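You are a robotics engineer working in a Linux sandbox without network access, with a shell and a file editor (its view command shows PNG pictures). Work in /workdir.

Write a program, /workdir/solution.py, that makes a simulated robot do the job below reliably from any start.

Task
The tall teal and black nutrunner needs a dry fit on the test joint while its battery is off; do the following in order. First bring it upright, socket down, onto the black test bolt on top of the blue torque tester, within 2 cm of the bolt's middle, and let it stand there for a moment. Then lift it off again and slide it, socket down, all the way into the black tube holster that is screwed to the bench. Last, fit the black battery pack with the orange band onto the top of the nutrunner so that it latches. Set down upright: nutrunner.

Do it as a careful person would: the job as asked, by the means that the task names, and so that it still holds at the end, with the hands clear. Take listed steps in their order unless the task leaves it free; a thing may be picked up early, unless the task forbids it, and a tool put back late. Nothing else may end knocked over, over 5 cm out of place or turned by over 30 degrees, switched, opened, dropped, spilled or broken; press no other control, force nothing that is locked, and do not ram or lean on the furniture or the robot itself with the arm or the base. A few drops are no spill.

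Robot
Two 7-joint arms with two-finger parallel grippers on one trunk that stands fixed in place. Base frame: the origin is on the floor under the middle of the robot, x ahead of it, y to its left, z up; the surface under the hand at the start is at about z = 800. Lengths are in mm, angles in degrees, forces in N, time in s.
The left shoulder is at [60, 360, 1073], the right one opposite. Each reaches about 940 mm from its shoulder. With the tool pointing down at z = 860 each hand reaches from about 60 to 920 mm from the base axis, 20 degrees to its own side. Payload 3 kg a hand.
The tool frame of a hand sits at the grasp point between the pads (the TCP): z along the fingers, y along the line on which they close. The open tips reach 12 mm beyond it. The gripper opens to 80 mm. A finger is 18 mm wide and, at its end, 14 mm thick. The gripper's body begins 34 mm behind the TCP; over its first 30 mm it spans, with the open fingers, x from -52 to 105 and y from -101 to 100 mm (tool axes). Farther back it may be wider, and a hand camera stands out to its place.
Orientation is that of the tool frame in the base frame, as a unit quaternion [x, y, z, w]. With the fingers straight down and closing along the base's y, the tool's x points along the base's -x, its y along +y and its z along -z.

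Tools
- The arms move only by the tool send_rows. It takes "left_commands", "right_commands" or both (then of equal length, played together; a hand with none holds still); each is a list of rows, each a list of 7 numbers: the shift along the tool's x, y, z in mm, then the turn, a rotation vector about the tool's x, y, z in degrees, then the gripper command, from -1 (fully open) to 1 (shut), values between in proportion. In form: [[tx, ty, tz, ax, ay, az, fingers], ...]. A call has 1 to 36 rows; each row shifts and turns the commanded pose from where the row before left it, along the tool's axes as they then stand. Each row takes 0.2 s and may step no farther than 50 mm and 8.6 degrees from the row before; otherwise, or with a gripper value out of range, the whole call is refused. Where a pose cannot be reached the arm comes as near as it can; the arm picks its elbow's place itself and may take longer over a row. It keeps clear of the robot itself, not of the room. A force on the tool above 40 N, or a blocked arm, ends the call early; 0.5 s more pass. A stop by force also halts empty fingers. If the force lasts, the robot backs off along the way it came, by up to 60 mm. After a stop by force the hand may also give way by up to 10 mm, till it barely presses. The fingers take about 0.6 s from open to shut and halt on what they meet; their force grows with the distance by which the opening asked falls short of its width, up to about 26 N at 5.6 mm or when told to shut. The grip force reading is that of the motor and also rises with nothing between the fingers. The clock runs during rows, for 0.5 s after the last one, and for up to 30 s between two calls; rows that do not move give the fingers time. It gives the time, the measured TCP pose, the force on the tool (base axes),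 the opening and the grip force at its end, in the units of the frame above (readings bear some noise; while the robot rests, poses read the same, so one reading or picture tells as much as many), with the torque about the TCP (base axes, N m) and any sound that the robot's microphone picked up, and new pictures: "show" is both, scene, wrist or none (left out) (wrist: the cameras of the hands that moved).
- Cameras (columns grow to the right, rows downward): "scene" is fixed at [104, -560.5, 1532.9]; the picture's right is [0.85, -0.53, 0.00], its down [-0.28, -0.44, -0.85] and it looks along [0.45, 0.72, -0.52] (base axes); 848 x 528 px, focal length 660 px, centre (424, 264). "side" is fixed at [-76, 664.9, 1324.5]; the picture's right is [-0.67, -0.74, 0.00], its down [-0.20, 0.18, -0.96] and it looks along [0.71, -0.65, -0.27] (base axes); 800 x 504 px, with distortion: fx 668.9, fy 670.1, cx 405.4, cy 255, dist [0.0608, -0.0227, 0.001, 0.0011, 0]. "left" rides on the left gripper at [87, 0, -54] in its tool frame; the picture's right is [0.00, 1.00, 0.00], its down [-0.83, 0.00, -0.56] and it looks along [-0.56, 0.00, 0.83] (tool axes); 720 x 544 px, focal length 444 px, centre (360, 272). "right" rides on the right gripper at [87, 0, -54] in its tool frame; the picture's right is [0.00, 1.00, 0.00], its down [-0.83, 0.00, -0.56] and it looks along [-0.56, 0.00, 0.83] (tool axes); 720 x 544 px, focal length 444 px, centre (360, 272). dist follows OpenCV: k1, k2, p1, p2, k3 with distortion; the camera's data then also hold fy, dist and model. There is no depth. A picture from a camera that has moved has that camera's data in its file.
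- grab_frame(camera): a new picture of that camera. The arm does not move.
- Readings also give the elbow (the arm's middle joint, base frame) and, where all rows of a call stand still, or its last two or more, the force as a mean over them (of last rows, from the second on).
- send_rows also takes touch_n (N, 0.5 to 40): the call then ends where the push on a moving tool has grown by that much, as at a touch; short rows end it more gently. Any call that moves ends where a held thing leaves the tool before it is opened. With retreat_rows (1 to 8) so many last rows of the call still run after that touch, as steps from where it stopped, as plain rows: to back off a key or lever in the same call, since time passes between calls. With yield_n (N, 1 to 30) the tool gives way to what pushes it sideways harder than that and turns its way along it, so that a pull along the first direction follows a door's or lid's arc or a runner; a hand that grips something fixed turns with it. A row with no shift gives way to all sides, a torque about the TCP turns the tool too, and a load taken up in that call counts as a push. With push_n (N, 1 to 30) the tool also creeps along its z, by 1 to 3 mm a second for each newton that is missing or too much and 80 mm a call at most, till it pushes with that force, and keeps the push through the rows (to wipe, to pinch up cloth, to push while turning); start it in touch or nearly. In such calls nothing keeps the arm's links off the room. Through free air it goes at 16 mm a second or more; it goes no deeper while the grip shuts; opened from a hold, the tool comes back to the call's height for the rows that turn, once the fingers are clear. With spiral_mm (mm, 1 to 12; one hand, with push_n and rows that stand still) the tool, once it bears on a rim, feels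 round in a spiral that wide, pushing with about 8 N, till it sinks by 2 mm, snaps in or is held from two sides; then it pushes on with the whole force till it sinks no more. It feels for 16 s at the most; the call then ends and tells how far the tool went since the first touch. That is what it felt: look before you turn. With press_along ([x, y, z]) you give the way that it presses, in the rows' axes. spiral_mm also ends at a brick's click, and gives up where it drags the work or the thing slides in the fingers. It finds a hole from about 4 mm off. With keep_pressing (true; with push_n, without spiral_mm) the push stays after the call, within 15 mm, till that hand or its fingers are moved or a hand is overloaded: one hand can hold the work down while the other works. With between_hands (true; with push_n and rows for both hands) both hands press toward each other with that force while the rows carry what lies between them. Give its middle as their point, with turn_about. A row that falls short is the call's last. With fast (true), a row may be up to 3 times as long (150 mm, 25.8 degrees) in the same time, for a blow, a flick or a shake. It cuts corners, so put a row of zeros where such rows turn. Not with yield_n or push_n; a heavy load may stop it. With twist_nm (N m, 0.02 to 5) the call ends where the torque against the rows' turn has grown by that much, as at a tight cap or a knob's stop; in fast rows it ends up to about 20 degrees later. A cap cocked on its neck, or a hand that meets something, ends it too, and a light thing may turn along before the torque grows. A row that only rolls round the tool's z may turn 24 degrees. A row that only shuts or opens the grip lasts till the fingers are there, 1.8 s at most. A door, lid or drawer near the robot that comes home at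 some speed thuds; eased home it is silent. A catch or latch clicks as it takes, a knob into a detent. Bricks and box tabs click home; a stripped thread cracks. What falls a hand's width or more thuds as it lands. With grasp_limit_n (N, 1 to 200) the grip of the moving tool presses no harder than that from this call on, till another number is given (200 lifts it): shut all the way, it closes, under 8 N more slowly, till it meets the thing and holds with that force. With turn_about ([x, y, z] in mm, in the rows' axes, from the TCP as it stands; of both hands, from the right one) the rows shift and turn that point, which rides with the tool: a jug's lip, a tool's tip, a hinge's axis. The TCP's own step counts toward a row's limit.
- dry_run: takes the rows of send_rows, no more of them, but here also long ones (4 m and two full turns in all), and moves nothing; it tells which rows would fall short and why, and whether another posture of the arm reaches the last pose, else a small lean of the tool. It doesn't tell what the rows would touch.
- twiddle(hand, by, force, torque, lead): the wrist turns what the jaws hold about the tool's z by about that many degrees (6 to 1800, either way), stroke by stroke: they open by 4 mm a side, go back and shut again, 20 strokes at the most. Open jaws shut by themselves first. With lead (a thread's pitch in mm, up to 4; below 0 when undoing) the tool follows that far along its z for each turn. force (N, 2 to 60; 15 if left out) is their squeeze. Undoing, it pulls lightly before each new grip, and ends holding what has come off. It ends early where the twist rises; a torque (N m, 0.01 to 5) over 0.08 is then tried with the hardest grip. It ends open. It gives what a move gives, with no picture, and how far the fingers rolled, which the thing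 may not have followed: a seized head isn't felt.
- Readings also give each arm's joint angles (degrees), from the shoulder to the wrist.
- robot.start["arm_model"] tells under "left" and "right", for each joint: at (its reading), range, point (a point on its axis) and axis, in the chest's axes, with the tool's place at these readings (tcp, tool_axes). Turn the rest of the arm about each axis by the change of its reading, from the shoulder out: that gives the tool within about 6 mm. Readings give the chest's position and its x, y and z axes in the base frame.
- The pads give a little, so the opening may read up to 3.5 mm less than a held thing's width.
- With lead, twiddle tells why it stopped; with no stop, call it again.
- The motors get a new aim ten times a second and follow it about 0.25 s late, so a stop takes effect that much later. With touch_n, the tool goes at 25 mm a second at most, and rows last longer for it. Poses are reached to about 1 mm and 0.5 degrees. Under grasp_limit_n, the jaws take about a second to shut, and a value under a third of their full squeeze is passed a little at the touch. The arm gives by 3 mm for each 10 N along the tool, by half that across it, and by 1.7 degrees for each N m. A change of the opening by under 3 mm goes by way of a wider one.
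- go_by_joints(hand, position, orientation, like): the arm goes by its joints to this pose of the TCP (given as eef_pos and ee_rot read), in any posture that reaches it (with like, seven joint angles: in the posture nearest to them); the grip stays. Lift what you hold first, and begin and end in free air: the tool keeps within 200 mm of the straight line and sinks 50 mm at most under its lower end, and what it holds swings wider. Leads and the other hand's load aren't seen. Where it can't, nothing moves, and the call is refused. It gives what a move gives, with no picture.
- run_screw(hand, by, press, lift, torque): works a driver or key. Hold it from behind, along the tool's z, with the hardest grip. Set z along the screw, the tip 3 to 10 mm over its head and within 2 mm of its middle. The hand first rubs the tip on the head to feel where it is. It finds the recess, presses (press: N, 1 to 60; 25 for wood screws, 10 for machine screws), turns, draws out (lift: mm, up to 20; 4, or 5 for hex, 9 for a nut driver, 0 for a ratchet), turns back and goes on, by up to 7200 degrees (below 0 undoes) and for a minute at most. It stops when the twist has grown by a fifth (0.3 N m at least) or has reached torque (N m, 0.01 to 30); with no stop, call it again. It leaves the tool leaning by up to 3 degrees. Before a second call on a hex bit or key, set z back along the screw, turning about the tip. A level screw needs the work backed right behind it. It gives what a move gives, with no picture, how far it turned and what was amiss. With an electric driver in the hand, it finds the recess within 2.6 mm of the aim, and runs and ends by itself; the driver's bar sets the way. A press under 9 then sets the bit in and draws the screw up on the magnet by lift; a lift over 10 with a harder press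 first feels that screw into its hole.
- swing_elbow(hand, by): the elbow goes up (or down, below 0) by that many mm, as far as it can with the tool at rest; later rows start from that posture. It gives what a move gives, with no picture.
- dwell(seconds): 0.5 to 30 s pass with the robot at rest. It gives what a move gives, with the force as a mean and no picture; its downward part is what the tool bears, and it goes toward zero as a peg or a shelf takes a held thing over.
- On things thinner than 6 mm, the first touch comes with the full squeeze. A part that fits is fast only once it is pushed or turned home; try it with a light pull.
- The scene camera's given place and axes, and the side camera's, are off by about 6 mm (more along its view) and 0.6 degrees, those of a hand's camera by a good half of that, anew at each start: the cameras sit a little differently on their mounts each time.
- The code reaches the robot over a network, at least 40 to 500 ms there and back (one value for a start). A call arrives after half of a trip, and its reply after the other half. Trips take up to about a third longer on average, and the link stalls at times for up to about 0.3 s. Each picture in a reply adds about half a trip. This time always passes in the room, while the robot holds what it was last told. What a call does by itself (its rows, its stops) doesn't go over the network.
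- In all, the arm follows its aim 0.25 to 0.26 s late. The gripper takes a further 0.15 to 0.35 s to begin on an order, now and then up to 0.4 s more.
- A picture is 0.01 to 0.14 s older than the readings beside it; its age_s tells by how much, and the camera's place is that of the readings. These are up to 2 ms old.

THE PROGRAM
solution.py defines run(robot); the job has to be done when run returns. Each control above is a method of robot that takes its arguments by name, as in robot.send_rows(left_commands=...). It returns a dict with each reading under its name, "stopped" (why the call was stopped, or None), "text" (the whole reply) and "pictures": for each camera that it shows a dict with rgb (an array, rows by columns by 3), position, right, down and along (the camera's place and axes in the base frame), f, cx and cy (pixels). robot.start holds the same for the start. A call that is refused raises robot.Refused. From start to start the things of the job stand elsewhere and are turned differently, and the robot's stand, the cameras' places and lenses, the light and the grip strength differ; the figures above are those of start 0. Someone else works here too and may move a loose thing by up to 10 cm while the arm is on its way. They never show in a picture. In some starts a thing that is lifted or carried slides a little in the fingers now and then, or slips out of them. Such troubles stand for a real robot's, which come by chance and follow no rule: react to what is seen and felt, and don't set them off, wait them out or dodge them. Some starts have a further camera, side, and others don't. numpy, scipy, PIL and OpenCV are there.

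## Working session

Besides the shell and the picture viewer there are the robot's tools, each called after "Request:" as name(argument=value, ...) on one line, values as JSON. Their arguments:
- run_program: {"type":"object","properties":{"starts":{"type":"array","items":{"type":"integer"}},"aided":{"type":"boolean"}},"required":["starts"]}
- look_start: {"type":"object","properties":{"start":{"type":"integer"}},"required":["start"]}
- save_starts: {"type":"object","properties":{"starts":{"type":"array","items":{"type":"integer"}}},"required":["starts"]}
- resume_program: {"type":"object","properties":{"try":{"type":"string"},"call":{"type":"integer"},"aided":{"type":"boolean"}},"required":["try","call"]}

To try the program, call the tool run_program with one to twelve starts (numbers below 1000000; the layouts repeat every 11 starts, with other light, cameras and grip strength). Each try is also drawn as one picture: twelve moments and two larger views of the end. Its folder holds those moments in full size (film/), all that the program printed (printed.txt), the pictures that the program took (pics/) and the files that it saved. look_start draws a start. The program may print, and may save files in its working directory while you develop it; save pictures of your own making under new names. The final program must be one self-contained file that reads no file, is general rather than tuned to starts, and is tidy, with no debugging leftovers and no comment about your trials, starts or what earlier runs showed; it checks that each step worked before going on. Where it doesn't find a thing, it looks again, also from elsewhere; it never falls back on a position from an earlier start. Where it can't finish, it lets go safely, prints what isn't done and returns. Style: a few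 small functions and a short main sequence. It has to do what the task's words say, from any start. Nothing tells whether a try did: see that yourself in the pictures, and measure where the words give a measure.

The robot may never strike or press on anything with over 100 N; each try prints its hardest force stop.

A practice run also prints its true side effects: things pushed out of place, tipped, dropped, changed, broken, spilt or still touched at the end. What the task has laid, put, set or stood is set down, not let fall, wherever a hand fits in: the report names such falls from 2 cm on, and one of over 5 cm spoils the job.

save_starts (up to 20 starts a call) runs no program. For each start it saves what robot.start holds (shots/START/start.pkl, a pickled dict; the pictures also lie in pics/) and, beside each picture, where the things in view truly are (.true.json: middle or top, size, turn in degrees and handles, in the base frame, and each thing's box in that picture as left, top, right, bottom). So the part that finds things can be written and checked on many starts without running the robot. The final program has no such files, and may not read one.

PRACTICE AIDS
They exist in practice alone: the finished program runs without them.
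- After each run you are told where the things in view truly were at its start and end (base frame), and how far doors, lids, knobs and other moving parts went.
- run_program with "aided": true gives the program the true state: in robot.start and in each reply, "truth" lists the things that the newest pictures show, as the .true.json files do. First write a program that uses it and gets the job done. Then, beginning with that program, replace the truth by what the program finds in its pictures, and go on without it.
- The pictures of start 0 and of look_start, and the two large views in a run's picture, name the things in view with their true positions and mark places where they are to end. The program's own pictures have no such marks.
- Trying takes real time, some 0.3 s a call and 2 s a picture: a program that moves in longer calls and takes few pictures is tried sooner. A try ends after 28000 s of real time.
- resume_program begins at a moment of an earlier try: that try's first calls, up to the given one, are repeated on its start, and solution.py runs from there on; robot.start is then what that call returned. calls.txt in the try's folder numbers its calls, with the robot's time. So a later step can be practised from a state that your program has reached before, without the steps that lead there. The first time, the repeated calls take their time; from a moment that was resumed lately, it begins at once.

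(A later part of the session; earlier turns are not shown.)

```bash
cd /workdir; ls; ls dev runs | head -120; cat dev/vision.py
```

```text
__pycache__
dev
pics
runs
shots
solution.py
start0
dev:
aided.py
base.py
build.sh
cal_test.py
dims.py
e1.py
e2.py
e3.py
e4.py
e5.py
e6.py
e7.py
e8.py
m0.py
mont.py
motion.py
ortho.py
summ.py
t1.py
t2.py
tail.py
vision.py
vt.py
x1.py
x2.py
x3.py

runs:
002_start0
003_start0
004_start0
005_start0
006_start0
007_start0
008_start0
009_start0
010_start0
011_start0
012_start0
013_start1
013_start2
013_start3
013_start4
014_start3
015_start0
015_start3
016_start3
017_start0
017_start3
018_start0
019_start0
020_start0
021_start0
022_start0
023_start0
023_start1
023_start2
023_start4
023_start5
023_start6
024_start0
025_start6
026_start6
"""Dry-fit the nutrunner on the test bolt, holster it and latch its battery on.

The left arm does the job. Things are found by fitting outline models to the
pictures of its hand camera. Lengths are in mm, angles in degrees, forces in N.
"""
from collections import namedtuple
from itertools import product

import cv2
import numpy as np
from scipy.spatial.transform import Rotation

X, Y, Z = np.eye(3)
CAMERA_AT = (87, 0, -54)
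SHOULDER = (60, 360)
BENCH = 800
TRAVEL = 1170
LEAN = 6
ON_BOLT, IN_HOLSTER = 54.7, 15
PARKING = (430, -480, 1130)
LOOKOUTS = [((420, 140, 1390), 0, -20), ((450, -50, 1300), -30, -20), ((450, 300, 1300), 0, -20)]
SIDES = [((-110, 20, 365), -15, -15), ((-10, 105, 360), -90, -10), ((-95, -135, 355), 55, 0)]
PROBES = [0.5 * k ** 0.5 * np.array([np.cos(2.4 * k), np.sin(2.4 * k)]) for k in (0, *range(28))]
FIXED = np.array([20, 20, 3, 0.01, 0.01, 20])
MOUNT = np.array([3, 3, 3, 0.35, 0.35, 0.35])
IN_HAND = np.array([5, 5, 5, 5, 5, 2])
LOOSE = np.array([10, 10, 3, 2, 2, 10])


# ---------------------------------------------------------------- geometry

def turn(axes, *angles):
    return Rotation.from_euler(axes, np.squeeze(angles), degrees=True).as_matrix()


def spin(vector):
    return Rotation.from_rotvec(vector, degrees=True).as_matrix()


def wrap(angle, middle=0.0, span=360.0):
    return (angle - middle + span / 2) % span - span / 2 + middle


def bearing(vector):
    return np.degrees(np.arctan2(vector[1], vector[0]))


class Pose:
    """A place p and axes R; call it to carry points out of its frame."""

    def __init__(self, p=(0, 0, 0), R=np.eye(3)):
        self.p, self.R = np.array(p, float), R

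    def __call__(self, points):
        return np.asarray(points) @ self.R.T + self.p

    def __mul__(self, other):
        return Pose(self(other.p), self.R @ other.R)

    def __add__(self, shift):
        return Pose(self.p + shift, self.R)

    def inverse(self):
        return Pose(-self.p @ self.R, self.R.T)

    @property
    def yaw(self):
        return bearing(self.R[:, 1]) - 90

    @property
    def tilt(self):
        return np.degrees(np.arccos(np.clip(self.R[2, 2], -1, 1)))


def upright(p, yaw):
    return Pose(p, turn("Z", yaw))


# ---------------------------------------------------------------- shapes

def lathe(*profile, at=(0, 0)):
    """Points of a round part, from (radius, height) pairs."""
    a = np.linspace(0, 2 * np.pi, 40, endpoint=False)
    return np.vstack([np.c_[at[0] + r * np.cos(a), at[1] + r * np.sin(a), 0 * a + z] for r, z in profile])


def block(x, y, z, rounding=0.0):
    """Points of a box with rounded edges, from its three spans."""
    ball = np.array([d for d in product((-1, -0.4, 0, 0.4, 1), repeat=3) if max(map(abs, d)) == 1])
    ball = rounding * ball / np.linalg.norm(ball, axis=1, keepdims=True)
    middle, half = np.mean([x, y, z], axis=1), np.ptp([x, y, z], axis=1) / 2 - rounding
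    corners = [middle + half * s + ball[(ball * s >= 0).all(axis=1)] for s in product((-1, 1), repeat=3)]
    return np.unique(np.vstack(corners), axis=0)


# A thing is a set of convex parts round the middle of its foot; a part hides those of
# its own and of lower layers. Colours are relative to the bench top.
Part = namedtuple("Part", "layer colour points")
Thing = namedtuple("Thing", "name anchor parts")
BLACK, DARK, GREY, PALE = (0.17, 0.17, 0.17), (0.45, 0.45, 0.45), (0.65, 0.65, 0.68), (1, 1, 1)
TEAL, ORANGE, BLUE = (0.27, 0.38, 0.39), (0.75, 0.35, 0.19), (0.39, 0.53, 0.71)

# The contact plate and the trigger are on the +y side, the direction switch on the +x side.
NUTRUNNER = Thing("nutrunner", (0, 0, 240), [
    Part(0, BLACK, lathe((11.6, 0), (11.6, 33))),
    Part(0, BLACK, lathe((13.1, 33), (13.1, 92))),
    Part(1, GREY, lathe((14.2, 92), (21.7, 104), (22.9, 139))),
    Part(2, BLACK, lathe((19.9, 145.4), (21.5, 190), (21.5, 244))),
    Part(2, ORANGE, block((-7.7, 7.7), (20, 32.2), (178.4, 222), 4)),
    Part(3, TEAL, block((-24.9, 24.9), (-30.8, 30.8), (244.4, 280), 7.5)),
    Part(3, TEAL, block((-16.7, 16.7), (32.5, 34.3), (271.8, 289.3))),
    Part(3, ORANGE, block((25, 33.5), (-12.9, 1), (254.6, 268.2), 2))])
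# The battery's contacts are on its +y end.
BATTERY = Thing("battery", (0, 0, 40), [
    Part(0, BLACK, block((-24.7, 24.7), (-30.7, 30.7), (0, 42), 6)),
    Part(1, ORANGE, block((-25.3, 25.3), (-31.2, 31.2), (36.7, 42.3), 2.4)),
    Part(2, BLACK, block((-24.7, 24.7), (-30.7, 30.7), (39.9, 52), 6))])
# The tester's frame lies under its test bolt.
TESTER = Thing("torque tester", (0, -20, 40), [
    Part(0, BLUE, block((-54.8, 54.8), (-79.9, 39.8), (0, 40), 4.3)),
    Part(1, PALE, block((-35, 35), (-68.1, -42.1), (40, 40.5))),
    Part(1, DARK, lathe((19.6, 40), (19.6, 51.2), (18.6, 52.2)))])
HOLSTER = Thing("holster", (0, 0, 20), [
    Part(0, DARK, block((-49.8, 49.8), (-49.8, 49.8), (0, 7.5))),
    *[Part(1, PALE, lathe((6.2, 7.5), (6.2, 8.5), (4.5, 11), at=at)) for at in product((-38, 38), repeat=2)],
    Part(2, BLACK, lathe((21.4, 7.5), (21.4, 93.7)))])


# ---------------------------------------------------------------- vision

def features(rgb):
    """Lightness and two hues of colours that are relative to the bench top."""
    r, g, b = np.moveaxis(np.asarray(rgb, np.float32), -1, 0)
    light = (r + g + b) / 3
    return np.stack([np.minimum(light, 0.85), 1.2 * (r - g) / (light + 0.15), 1.2 * (b - g) / (light + 0.15)], -1)


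def fill(image, pixels, value):
    cv2.fillConvexPoly(image, cv2.convexHull(np.round(8 * pixels).astype(np.int32)), value, shift=3)


class View:
    """A picture of the hand camera, with the camera's corrected pose."""

    def __init__(self, picture, mount, tool, gap):
        axes = np.c_[picture["right"], picture["down"], picture["along"]]
        self.camera = Pose(tool(CAMERA_AT), Rotation.from_matrix(axes).as_matrix()) * mount
        self.f, self.centre = picture["f"], np.array([picture["cx"], picture["cy"]]) - 0.5
        self.rgb = picture["rgb"].astype(np.float32)
        light = self.rgb.mean(axis=2)
        low, high = np.percentile(light, [65, 90])
        self.rgb /= np.median(self.rgb[(light >= low) & (light <= high)], axis=0) + 1
        self.soft, self.small = cv2.GaussianBlur(self.rgb, (0, 0), 0.8), {}
        self.clear = np.ones(light.shape, np.uint8)
        for side in (-1, 1):
            finger = np.vstack([block((-11, 11), (-3, 17), (0, 15)), block((-13, 13), (0, 32), (-34, -25))])
            fill(self.clear, self.project(tool((finger + Y * gap / 2) * (1, side, 1))), 0)

    def project(self, points):
        local = self.camera.inverse()(points)
        return self.centre + self.f * local[..., :2] / np.maximum(local[..., 2:], 10)

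    def onto(self, pixel, z):
        """The point at height z that a pixel shows."""
        ray = self.camera.R @ np.r_[(pixel - self.centre) / self.f, 1]
        return self.camera.p + ray * (z - self.camera.p[2]) / min(ray[2], -0.05)

    def hide(self, thing, pose):
        for part in thing.parts:
            fill(self.clear, self.project(pose(part.points * (1.15, 1.15, 1))), 0)


def sample(image, pixels):
    return cv2.remap(image, pixels.astype(np.float32), None, cv2.INTER_LINEAR)


def outline(view, thing, pose):
    """Points on the visible outlines of a thing's parts, and their normals in the picture."""
    rims = []
    for part in thing.parts:
        points = pose(part.points)
        pixels = view.project(points)
        ring = cv2.convexHull(pixels.astype(np.float32), returnPoints=False)[:, 0]
        ring = np.r_[ring, ring[0]]
        sides = np.diff(pixels[ring], axis=0)
        lengths = np.linalg.norm(sides, axis=1) + 1e-9
        normals = sides[:, ::-1] * (1, -1) / lengths[:, None]
        rims.append((part, points[ring], lengths, normals, (normals * pixels[ring[:-1]]).sum(axis=1)))
    found = []
    for part, corners, lengths, normals, _ in rims:
        marks = np.r_[0, np.cumsum(lengths)]
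        steps = np.linspace(0, marks[-1], int(np.clip(marks[-1] / 3, 8, 160)), endpoint=False)
        points = np.stack([np.interp(steps, marks, c) for c in corners.T], axis=1)
        pixels = view.project(points)
        seen = sample(view.clear, pixels[None])[0] > 0
        for other, _, _, walls, offsets in rims:
            if other is not part and other.layer >= part.layer:
                seen &= (pixels @ walls.T - offsets).max(axis=1) > 1
        found.append(np.c_[points, normals[np.searchsorted(marks, steps, "right") - 1]][seen])
    return np.hsplit(np.vstack(found), [3])


def edges(view, points, normals, reach):
    """For outline points, the distance in pixels to an edge within about reach mm, and how clear it is."""
    width = np.clip(reach * view.f / np.linalg.norm(points - view.camera.p, axis=1), 2, 30)[:, None]
    steps = np.arange(-2 * np.ceil(width.max()), 2 * np.ceil(width.max()) + 0.1, 0.5)
    pixels = view.project(points)[:, None] + steps[:, None] * normals[:, None]
    along = normals[:, None, ::-1] * (1, -1)
    colours = sum(sample(view.soft, pixels + k * along) for k in (-1.5, 0, 1.5)) / 3
    slope = np.linalg.norm(np.gradient(colours, 0.5, axis=1), axis=2)
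    contrast = slope / (colours.mean(axis=2) + 0.15) * cv2.erode(sample(view.clear, pixels), np.ones((1, 7)))
    peak = (slope > np.roll(slope, 1, axis=1)) & (slope >= np.roll(slope, -1, axis=1))
    merit = peak * np.minimum(contrast, 0.6) * np.exp(-(steps / width) ** 2)
    row, best = np.arange(len(points)), merit[:, 1:-1].argmax(axis=1) + 1
    before, at, after = (slope[row, best + k] for k in (-1, 0, 1))
    fine = np.clip(0.25 * (after - before) / np.maximum(2 * at - before - after, 1e-6), -0.25, 0.25)
    return steps[best] + fine, np.clip(contrast[row, best] / 0.15 - 0.25, 0, 1), width[:, 0]


def edge_terms(view, thing, pose, reach):
    """Edge distances, their weights and scales, and their slopes by the thing's and the camera's pose."""
    points, normals = outline(view, thing, pose)
    if not len(points):
        return np.zeros((0, 15))
    local = view.camera.inverse()(points)
    slope = np.c_[normals, -(normals * local[:, :2]).sum(axis=1) / local[:, 2]] * view.f / local[:, 2:]
    outer = slope @ view.camera.R.T
    return np.c_[np.transpose(edges(view, points, normals, reach)),
                 outer, np.radians(np.cross(points - pose(thing.anchor), outer)),
                 -slope, -np.radians(np.cross(local, slope))]


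def fit(views, things, poses, slack, mount_slack=np.zeros(6), reaches=(6, 4, 2.5, 1.5, 1, 0.7)):
    """Fit the things' outlines to the views. Slack is how far each may shift and turn.

    Returns their poses and the correction of the camera's mount, which the views take on.
    """
    poses, mount = list(poses), Pose()
    slack = np.r_[np.tile(slack, len(things)), mount_slack]
    moved = np.zeros(len(slack))
    for reach in reaches:
        rows = []
        for view, (k, thing) in product(views, enumerate(things)):
            terms = edge_terms(view, thing, poses[k], reach)
            rows.append(np.c_[terms[:, :3], np.kron(np.eye(len(things))[k], terms[:, 3:9]), terms[:, 9:]])
        rows = np.vstack(rows)
        (miss, clear, width), slopes, step = rows[:, :3].T, rows[:, 3:] * slack, 0 * moved
        for scale in (1, 0.6, 0.4, 0.3):
            weighted = slopes.T * clear / (1 + ((miss - slopes @ step) / (scale * width)) ** 2) / width ** 2
            step = np.linalg.solve(weighted @ slopes + np.eye(len(slack)), weighted @ miss - moved)
        moved += step
        *changes, camera = [Pose(d[:3], spin(d[3:])) for d in (step * slack).reshape(-1, 6)]
        for k, change in enumerate(changes):
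            pivot = poses[k](things[k].anchor)
            poses[k] = change * (poses[k] + -pivot) + pivot
        mount = mount * camera
        for view in views:
            view.camera = view.camera * camera
    return poses, mount


def support(view, thing, pose):
    """The share of a thing's visible outline that lies on edges of the picture."""
    miss, clear, width = edge_terms(view, thing, pose, 1)[:, :3].T
    return (np.sqrt(clear) * (abs(miss) < 0.5 * width)).sum() / max(len(miss), 45)


def match(view, thing, pose, radius):
    """Slide a drawing of the thing over the picture, up to radius pixels; the likeness and the best pose."""
    anchor = pose(thing.anchor)
    zoom = 1 / np.clip(np.round(3 * view.f / np.linalg.norm(anchor - view.camera.p)), 2, 8)
    shapes = [(view.project(pose(part.points)) + 0.5) * zoom - 0.5 for part in thing.parts]
    if zoom not in view.small:
        full = features(np.where(view.clear[..., None], view.rgb, DARK))
        view.small[zoom] = cv2.resize(full, None, fx=zoom, fy=zoom, interpolation=cv2.INTER_AREA)
    corner = np.floor(np.vstack(shapes).min(axis=0)).clip(-60, 400) - 5
    size = (np.vstack(shapes).max(axis=0) - corner + 6).clip(12, 300).astype(int)
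    drawing, inside = np.tile(features(PALE), (size[1], size[0], 1)), np.zeros(size[::-1], np.float32)
    for part, shape in zip(thing.parts, shapes):
        fill(drawing, shape - corner, features(part.colour).tolist())
        fill(inside, shape - corner, 1)
    weight = np.dstack([cv2.dilate(inside, np.ones((7, 7))) if radius else inside] * 3)
    margin = int(radius * zoom) + 1
    patch = cv2.warpAffine(view.small[zoom], np.c_[np.eye(2), margin - corner], tuple(size + 2 * margin),
                           borderValue=features(DARK).tolist())
    misfit, _, place, _ = cv2.minMaxLoc(cv2.matchTemplate(patch, drawing, cv2.TM_SQDIFF, mask=weight))
    blank = (weight * (drawing - features(PALE)) ** 2).sum()
    pixel = view.project(anchor) + (np.array(place) - margin) / zoom
    return 1 - (misfit + 1) / (blank + 1), pose + (view.onto(pixel, anchor[2]) - anchor)


ON_BENCH = np.array([20, 20, 0.3, 0.05, 0.05, 20])


def best_fit(view, thing, guesses, slack):
    """The best fit of a thing from any of the guessed poses, or None if none is convincing."""
    fits = [fit([view], [thing], [guess], slack)[0][0] for guess in guesses]
    scored = [(support(view, thing, pose), match(view, thing, pose, 0)[0], pose) for pose in fits]
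    share, likeness, pose = max(scored, key=lambda s: s[0] + s[1], default=(0, 0, None))
    DEBUG('fit', thing.name, share, likeness, pose)
    return pose if share > 0.6 and likeness > 0.55 else None


def refind(view, thing, pose, slack=ON_BENCH):
    """Look for a thing close to where it should be."""
    return best_fit(view, thing, [pose, match(view, thing, pose, 30)[1]], slack)


def search(view, thing, postures, slack=ON_BENCH):
    """Look all over a picture for a thing in any of the postures."""
    matches = []
    for pixel, posture in product(product(range(45, 720, 90), range(45, 544, 90)), postures):
        anchor = posture(thing.anchor)
        place = view.onto(pixel, anchor[2])
        if 150 < place[0] < 950 and abs(place[1]) < 750:
            matches.append(match(view, thing, posture + (place - anchor), 48))
    matches.sort(key=lambda m: -m[0])
    return best_fit(view, thing, [match(view, thing, pose, 15)[1] for _, pose in matches[:8]], slack)
```

```bash
cd /workdir; cat dev/motion.py; cat dev/tail.py; cat dev/build.sh; cat dev/summ.py; cat dev/vt.py
```

```text
# ---------------------------------------------------------------- the arm

class Trouble(Exception):
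    """A step has not worked."""


def pointing_down(p, yaw, lean=0.0):
    return Pose(p, turn("ZY", yaw, 180 - lean))


def heading(p):
    return bearing(np.asarray(p)[:2] - SHOULDER)


def path(start, goal, step):
    """Poses from start to goal, long steps eased at both ends; the wrist turns the way that its range allows."""
    swing = wrap(goal.yaw, heading(goal.p) - 45) - wrap(start.yaw, heading(start.p) - 45)
    rest = Rotation.from_matrix(start.R.T @ turn("Z", -swing) @ goal.R).as_rotvec(degrees=True)
    length = max(np.linalg.norm(goal.p - start.p) / step, (abs(swing) + np.linalg.norm(rest)) / 8.2)
    ramp = [0.15, 0.4, 0.7] if step > 5 else []
    shares = np.cumsum([0, *ramp, *[1] * max(int(length + 1 - 2 * sum(ramp)), 1), *ramp[::-1]])
    return [Pose(start.p + s * (goal.p - start.p), turn("Z", s * swing) @ start.R @ spin(s * rest))
            for s in shares / shares[-1]]


class Arm:
    """One arm, the mount of its camera, and the thing it holds with that thing's pose in the hand."""

    def __init__(self, robot, name):
        self.robot, self.name, self.reply = robot, name, robot.start
        self.grip, self.mount = -1.0, Pose()
        self.thing = self.held = None

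    def read(self, key):
        return np.array(self.reply[f"{self.name}_{key}"], float)

    @property
    def tool(self):
        return Pose(self.read("eef_pos"), Rotation.from_quat(self.read("ee_rot")).as_matrix())

    @property
    def load(self):
        return self.tool * self.held

    def send(self, steps, grip, **options):
        rows = [[*map(float, step), float(grip)] for step in steps]
        self.reply = self.robot.send_rows(**{f"{self.name}_commands": rows}, **options)
        if self.thing and self.read("finger_gap") < 20:
            lost, self.thing = self.thing, None
            raise Trouble(f"the {lost.name} slipped out of the fingers")

    def move(self, goal, step=40.0, **options):
        """Go straight to a pose; False if a touch that the options ask for ended the move."""
        poses = path(self.tool, goal, step)
        if len(poses) > 35:
            return self.move(poses[len(poses) // 2], step, **options) and self.move(goal, step, **options)
        steps = [a.inverse() * b for a, b in zip(poses, poses[1:])] + [Pose()] * 2
        self.send([np.r_[s.p, Rotation.from_matrix(s.R).as_rotvec(degrees=True)] for s in steps], self.grip, **options)
        if "out of reach" in self.reply["text"] or self.reply["stopped"] and not options:
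            raise Trouble("the hand did not get where it was sent")
        return not self.reply["stopped"]

    def shift(self, by, step=25.0, **options):
        return self.move(self.tool + by, step, **options)

    def carry(self, goal, step=25.0, **options):
        return self.move(goal * self.held.inverse(), step, **options)

    def wait(self, rows, **options):
        self.send(np.zeros((rows, 6)), self.grip, **options)

    def force(self):
        self.wait(4)
        return self.read("mean force")

    def part(self, gap):
        self.grip = max(1 - gap / 40, -1)
        self.wait(4)

    def hold(self, thing, pose):
        """Shut the fingers on a thing; whether they met it."""
        self.grip = 1
        self.wait(5, grasp_limit_n=200)
        if self.read("finger_gap") > 35:
            self.thing, self.held = thing, self.tool.inverse() * pose
        return bool(self.thing)

    def open(self):
        """Ease the squeeze off first, so that the pads do not flick what they held."""
        for force in (12, 5, 2):
            self.wait(3, grasp_limit_n=force)
        self.thing = None
        self.part(self.read("finger_gap") + 4.5)
        self.part(80)

    def look(self):
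        self.wait(1, show="wrist")
        return View(self.reply["pictures"][self.name], self.mount, self.tool, self.read("finger_gap"))


# ---------------------------------------------------------------- finding things

def standing():
    return [upright(BENCH * Z, yaw) for yaw in range(0, 360, 20)]


def survey(arm, things):
    """The poses of things on the bench, seen from as many lookouts as it takes."""
    found = {}
    for place, yaw, lean in LOOKOUTS:
        arm.move(pointing_down(place, yaw, lean))
        view = arm.look()
        for thing in things:
            found[thing.name] = found.get(thing.name) or search(view, thing, standing())
        if all(found.values()):
            return found
    raise Trouble("not to be seen: " + ", ".join(name for name in found if not found[name]))


def look_round(arm, places):
    """Find all four things, then measure the fixtures and the camera's mount together, from three sides."""
    places.update(survey(arm, [TESTER, HOLSTER, NUTRUNNER, BATTERY]))
    fixtures, views = [TESTER, HOLSTER], [arm.look()]
    middle = (places[TESTER.name].p + places[HOLSTER.name].p) / 2
    for offset, yaw, lean in SIDES:
        arm.move(pointing_down(middle + offset, yaw, lean))
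        views.append(arm.look())
    for view in views:
        view.hide(NUTRUNNER, places[NUTRUNNER.name])
    poses, mount = fit(views, fixtures, [places[f.name] for f in fixtures], FIXED, MOUNT)
    for thing, pose in zip(fixtures, poses):
        if sum(support(view, thing, pose) > 0.7 for view in views) < 2:
            raise Trouble(f"the views of the {thing.name} do not agree")
        places[thing.name] = pose
    arm.mount = arm.mount * mount


def look_near(arm, thing, pose):
    """Measure a thing that is in or between the fingers, where it may have swung or slid from a pose."""
    view, scored = arm.look(), []
    for drop, swing, pivot in product((0, 7, 14), (0, -4, 4, -9, 9), (arm.tool.p, pose.p)):
        guess = Pose(pivot, spin(swing * arm.tool.R[:, 1])) * (pose + -pivot) + -drop * Z
        (seen,), _ = fit([view], [thing], [guess], IN_HAND)
        scored.append((support(view, thing, seen), seen))
        if scored[-1][0] > 0.75:
            break
    share, seen = max(scored, key=lambda s: s[0])
    DEBUG('near', share, len(scored), seen, (arm.tool.inverse() * seen).p)
    if share < 0.55:
        raise Trouble(f"the {thing.name} is not to be seen at the fingers")
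    return seen


def look_at_load(arm):
    """Measure how the held thing sits in the fingers; returns how far its foot has shifted there."""
    before, seen = arm.held, look_near(arm, arm.thing, arm.load)
    arm.held = arm.tool.inverse() * seen
    return np.linalg.norm(arm.held.p - before.p)


# ---------------------------------------------------------------- handling

def grasp_on(thing, pose):
    """The hand's pose on a standing thing: across the nutrunner's head, clear of its controls, or the battery's sides."""
    if thing is NUTRUNNER:
        return pointing_down(pose((0, 1.8, 266)), wrap(pose.yaw, heading(pose.p) - 30, 180), LEAN)
    return pointing_down(pose((0, 0, 32)), wrap(pose.yaw + 90, heading(pose.p), 180))


def approach(arm, thing, pose):
    """Come down round a thing in stages; its pose, and whether it stayed put till the fingers were round it."""
    for height in (120, 55, 0):
        goal = grasp_on(thing, pose)
        if abs(wrap(goal.yaw - arm.tool.yaw)) > 170:
            goal = pointing_down(goal.p, goal.yaw + 180, 180 - goal.tilt)
        if height:
            arm.move(Pose(np.minimum(goal.p + height * Z, (np.inf, np.inf, TRAVEL)), goal.R))
        elif not arm.move(goal, 6, touch_n=3):
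            return pose, False
        view = arm.look()
        seen = refind(view, thing, pose)
        if not seen or np.linalg.norm(seen.p - pose.p) > 3 + height / 10:
            return seen or search(view, thing, standing()), False
        pose = seen
    return pose, True


def rise(arm):
    arm.shift(max(TRAVEL - arm.tool.p[2], 0) * Z)


def take(arm, places, thing):
    """Grasp a thing and lift it a little, following it if it has been moved."""
    for _ in range(5):
        goal = grasp_on(thing, places[thing.name])
        arm.move(Pose((*goal.p[:2], TRAVEL), goal.R))
        pose, ready = approach(arm, thing, places[thing.name])
        if ready and arm.hold(thing, pose):
            places[thing.name] = pose
            return arm.shift(25 * Z, 8)
        arm.part(80)
        rise(arm)
        places[thing.name] = pose or survey(arm, [thing])[thing.name]
    raise Trouble(f"the {thing.name} could not be grasped")


def bring(arm, goal):
    """Carry the held thing to a pose, making up for any shift in the fingers."""
    for _ in range(4):
        arm.carry(goal)
        if look_at_load(arm) < 1:
            return arm.carry(goal)
    raise Trouble(f"the {arm.thing.name} keeps sliding in the fingers")


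def lower_into(arm, home, clearance):
    """Lower the nutrunner to home; where it catches on an edge, lift it and try just beside."""
    for offset in PROBES:
        bring(arm, home + (*offset, clearance))
        arm.shift(-(clearance + 6) * Z, 1 + clearance / 45, touch_n=4)
        short = arm.load.p[2] - home.p[2]
        DEBUG('probe', arm.load.p - home.p)
        if short < 3:
            return
        clearance = short + 5
    raise Trouble("the nutrunner does not go home")


def let_go(arm):
    """Give the held thing's weight to what is under it, and open gently."""
    for _ in range(6):
        if arm.force()[2] > -2:
            break
        arm.shift(-0.8 * Z, 1)
    arm.open()


# ---------------------------------------------------------------- the job

def see_nutrunner(arm, places, home):
    """Measure the nutrunner where it has just been let go."""
    pose = look_near(arm, NUTRUNNER, home)
    if np.linalg.norm(pose.p - home.p) > 6:
        raise Trouble("the nutrunner is not where it was put")
    places[NUTRUNNER.name] = pose
    return pose


def stands_free(arm, guard, places, home):
    """Let the nutrunner go between the other hand's loose fingers; take hold again if it leans on them."""
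    guard.part(55)
    let_go(arm)
    pose = see_nutrunner(arm, places, home)
    if pose.tilt > 0.7:
        arm.shift(arm.tool.R[:, 0] * (arm.tool.inverse() * pose)(266 * Z)[0], 3)
        arm.hold(NUTRUNNER, pose)
    guard.part(80)
    return not arm.thing


def dry_fit(arm, guard, places):
    """Stand the nutrunner on the test bolt for a moment."""
    take(arm, places, NUTRUNNER)
    rise(arm)
    look_at_load(arm)
    foot = places[TESTER.name](ON_BOLT * Z)
    home = upright(foot, heading(foot) + arm.load.yaw - arm.tool.yaw)
    bring(arm, home + 30 * Z)
    lower_into(arm, home, 12)
    collar = pointing_down(foot + 122 * Z, 50, 90)
    way = [collar * Pose(-150 * Z) + 30 * Z, collar * Pose(-45 * Z), collar * Pose(-2 * Z)]
    for pose in way:
        guard.move(pose, 25)
    for _ in range(6):
        if stands_free(arm, guard, places, home):
            break
        look_at_load(arm)
        arm.carry(Pose(arm.load.p, home.R), 3)
        arm.shift(20 * Z, 8)
        lower_into(arm, home, 12)
    for pose in (way[1], way[0], pointing_down(PARKING, 0)):
        guard.move(pose, 25)
    if arm.thing:
        raise Trouble("the nutrunner will not stand on the bolt")
    rise(arm)
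    arm.robot.dwell(seconds=3)
    see_nutrunner(arm, places, home)


def holster(arm, guard, places):
    """Slide the nutrunner all the way into the holster, contact plate away from the robot."""
    take(arm, places, NUTRUNNER)
    rise(arm)
    look_at_load(arm)
    foot = places[HOLSTER.name](IN_HOLSTER * Z)
    home = upright(foot, heading(foot) - 90)
    lower_into(arm, home, 92)
    let_go(arm)
    rise(arm)
    see_nutrunner(arm, places, home)


def contacts_face(view, pose):
    """Whether the end of the battery that faces the camera is the one with the gold contacts."""
    end = 31 * np.sign(pose.inverse()(view.camera.p)[1])
    r, g, b = sample(view.soft, view.project(pose(list(product(range(-16, 17), [end], range(2, 8)))))[None])[0].T
    return np.percentile((r - b) / (g + 0.15), 80) > 0.12, end > 0


def fit_battery(arm, guard, places):
    """Set the battery on the nutrunner's head and slide it against the contact plate till it latches."""
    take(arm, places, BATTERY)
    look_at_load(arm)
    gold, plus = contacts_face(arm.look(), arm.load)
    if gold != plus:
        arm.held = arm.held * upright((0, 0, 0), 180)
    seat = places[NUTRUNNER.name] * Pose(280 * Z)
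    before = seat * Pose((0, -160, 22))
    arm.carry(Pose((*before.p[:2], BENCH + 70), before.R))
    arm.carry(before)
    bring(arm, seat * Pose((0, -18, 22)))
    if arm.shift(-30 * Z, 1.5, touch_n=2):
        raise Trouble("the battery did not meet the nutrunner's head")
    arm.shift(32 * seat.R[:, 1], 1.5, touch_n=6)
    if "snap" not in arm.reply["text"]:
        raise Trouble("the battery did not latch")
    let_go(arm)
    arm.shift(50 * Z)
    arm.shift((-100, 0, 0))
    arm.look()


def run(robot):
    arm, guard, places = Arm(robot, "left"), Arm(robot, "right"), {}
    guard.move(pointing_down(PARKING, 0))
    look_round(arm, places)
    for step in (dry_fit, holster, fit_battery):
        try:
            step(arm, guard, places)
        except Trouble:
            if not arm.thing:
                rise(arm); survey(arm, [TESTER])
            raise


# ================= development only
import pickle as _pk, traceback as _tb, inspect as _in
np.set_printoptions(precision=1, suppress=True, linewidth=200)
def _fmt(a):
    if hasattr(a, 'tilt'): return f'{a.p} yaw {wrap(a.yaw):.1f} tilt {a.tilt:.1f}'
    if isinstance(a, (float, np.floating)): return f'{a:.2f}'
    return str(a)
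def DEBUG(*a): print('     ', *map(_fmt, a))
_send, _look, _run, _n = Arm.send, Arm.look, run, [0, 0]
def _where(): return '/'.join(f.function for f in _in.stack()[::-1] if f.filename.endswith('solution.py') and not f.function.startswith(('_', 'run', '<')))
def _s(s, steps, grips, **o):
    try: _send(s, steps, grips, **o)
    finally: _log(s, o)
def _log(s, o):
    r, n = s.reply, s.name
    extra = [l.replace('the force on the tool changed by as much as was asked; the commanded pose now lies on the row\'s line, as far along as the tool got', 'touch')[:400] for l in r['text'].split('\n') if l and not l.startswith(('left_', 'right_', 'chest', 'time_s', 'left joints', 'right joints', 'pic', 'Pic'))]
    if 'show' not in o or r['stopped'] or 'heard' in r['text']:
        print('t', r['time_s'], _where(), s.tool.p, f'yaw {wrap(s.tool.yaw):.0f}', 'F', np.array(r.get(n + '_mean force', r[n + '_contact_force'])), 'M', r[n + '_moment'], 'gap', r[n + '_finger_gap'], r[n + '_grasp_force'], 'STOP' if r['stopped'] else '', extra or '')
def _l(s):
    v = _look(s); r = s.reply
    pic = dict(r['pictures'][s.name]); pic.update(truth=r.get('truth'), tcp=s.tool.p, quat=s.read('ee_rot'), gap=s.read('finger_gap'), mount=(s.mount.p, s.mount.R), held=(s.held.p, s.held.R) if s.thing else None, where=_where())
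    pic['rgb'] = cv2.imencode('.png', pic['rgb'])[1].ravel()
    _pk.dump(pic, open(f'shot_{_n[0]:03d}.pkl', 'wb'))
    print('   LOOK', _n[0], 't', r['time_s'], _where(), *[f"| {t['name'][:3]} {t['centre']} {t['yaw']} {t['tilt']}" for t in r.get('truth') or [] if t['name'] in ('cordless nutrunner', 'battery pack')]); _n[0] += 1
    return v
Arm.send, Arm.look = _s, _l
def run(robot):
    res = 'RETURNED'
    try: _run(robot)
    except Exception as e: print(_tb.format_exc()); res = 'CRASH ' + repr(e)
    print(' ' * 3000, res)
cd /workdir; cat dev/vision.py dev/motion.py dev/tail.py > solution.py; python -c "import solution"
import sys,glob,re
for d in sorted(glob.glob(f'/workdir/runs/{sys.argv[1]}*'),key=lambda d:int(d.split('start')[1])):
    L=open(d+'/printed.txt').read().split('\n'); print('==',d.split('/')[-1],[l.strip() for l in L if l.strip()][-1][:150])
    print('   probes',' '.join(l.split('probe')[1].strip() for l in L if ' probe ' in l))
    for l in L:
        if 'heard' in l or 'left the tool' in l or 'reach' in l or 'blocked' in l or l.startswith(('Trouble','Not done','Again')): print('   ',re.sub(r' F \[.*gap',' gap',l)[:260])
        m=re.match(r'\s+near ([\d.]+) (\d+) .*tilt ([\d.]+)',l)
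        if m and (float(m[1])<.68 or float(m[3])>2): print('   ',l.strip())
        m=re.match(r'\s+fit \D+ ([\d.]+) ([-\d.]+)',l)
        if m and (float(m[1])<.68 or float(m[2])<.62): print('   ',l.strip())
import sys,pickle,glob,time,json,builtins
sys.path.insert(0,'/workdir/dev')
import numpy as np
np.set_printoptions(precision=2,suppress=True,linewidth=180)
def fmt(a):
    if hasattr(a,'tilt'): return f'{a.p} yaw {wrap(a.yaw):.1f} tilt {a.tilt:.1f}'
    if isinstance(a,(float,np.floating)): return f'{a:.2f}'
    return str(a)
LOG=[]
def DEBUG(*a):
    LOG.append(a)
    if builtins.VERB: print('  ',*map(fmt,a))
builtins.DEBUG=DEBUG; builtins.VERB=True
exec(open('/workdir/dev/vision.py').read()+open('/workdir/dev/motion.py').read())
def shot(run,k): return load(glob.glob(f'/workdir/runs/{run}*/shot_{k:03d}.pkl')[0])
def load(f,mount=None):
    p=pickle.load(open(f,'rb'))
    if p['rgb'].ndim==1: p['rgb']=cv2.imdecode(p['rgb'],1)
    tool=Pose(p['tcp'],Rotation.from_quat(p['quat']).as_matrix())
    mount=mount or Pose(*p.get('mount',()))
    v=View(p,mount,tool,float(p.get('gap',80))); v.raw=p['rgb']; v.tool=tool; v.T={t['name']:t for t in p.get('truth') or []}; v.file=f; v.where=p.get('where'); v.held=Pose(*p['held']) if p.get('held') else None
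    return v
def true_pose(T,thing):
    if thing is NUTRUNNER: t=T['cordless nutrunner']; return upright(np.array(t['centre'])-140*Z,t['yaw'])
    if thing is BATTERY: t=T['battery pack']; return upright(np.array(t['centre'])-26*Z,t['yaw'])
    if thing is TESTER: t=T['torque tester']; return upright(np.array(t['centre'])+[20,0,-26],t['yaw'])
    t=T['tool holster']; return upright(np.array(t['top'])-12*Z,t['yaw'])
def draw(v,items,z=3,crop=True,size=(600,600)):
    im=cv2.resize((255*(v.raw[:,:,::-1]/255.)**.65).astype(np.uint8),None,fx=z,fy=z,interpolation=cv2.INTER_CUBIC); A=[]
    for th,po in items:
        P,n=outline(v,th,po)
        if not len(P): continue
        m,c,w=edges(v,P,n,1); q=(v.project(P)+.5)*z-.5; A.append(q)
        for a,mm,cc,ww in zip(q,m,c,w): cv2.circle(im,tuple(np.round(a).astype(int)),2,(0,255,0) if abs(mm)<.5*ww and cc>.2 else (0,0,255),-1)
    if crop and A:
        A=np.vstack(A); c=(A.min(0)+A.max(0))/2; h=np.ptp(A,axis=0).max()+40
        s=size[0]/h; return cv2.warpAffine(im,np.array([[s,0,size[0]/2-s*c[0]],[0,s,size[1]/2-s*c[1]]]),size,flags=cv2.INTER_AREA)
    return cv2.resize(im,size,interpolation=cv2.INTER_AREA)
def sheet(ims,n=3,f='a'):
    while len(ims)%n: ims.append(ims[0]*0)
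    cv2.imwrite(f'/workdir/pics/{f}.png',np.vstack([np.hstack(ims[i:i+n]) for i in range(0,len(ims),n)]))
def mv(m): return np.r_[m.p,Rotation.from_matrix(m.R).as_rotvec(degrees=True)]
```

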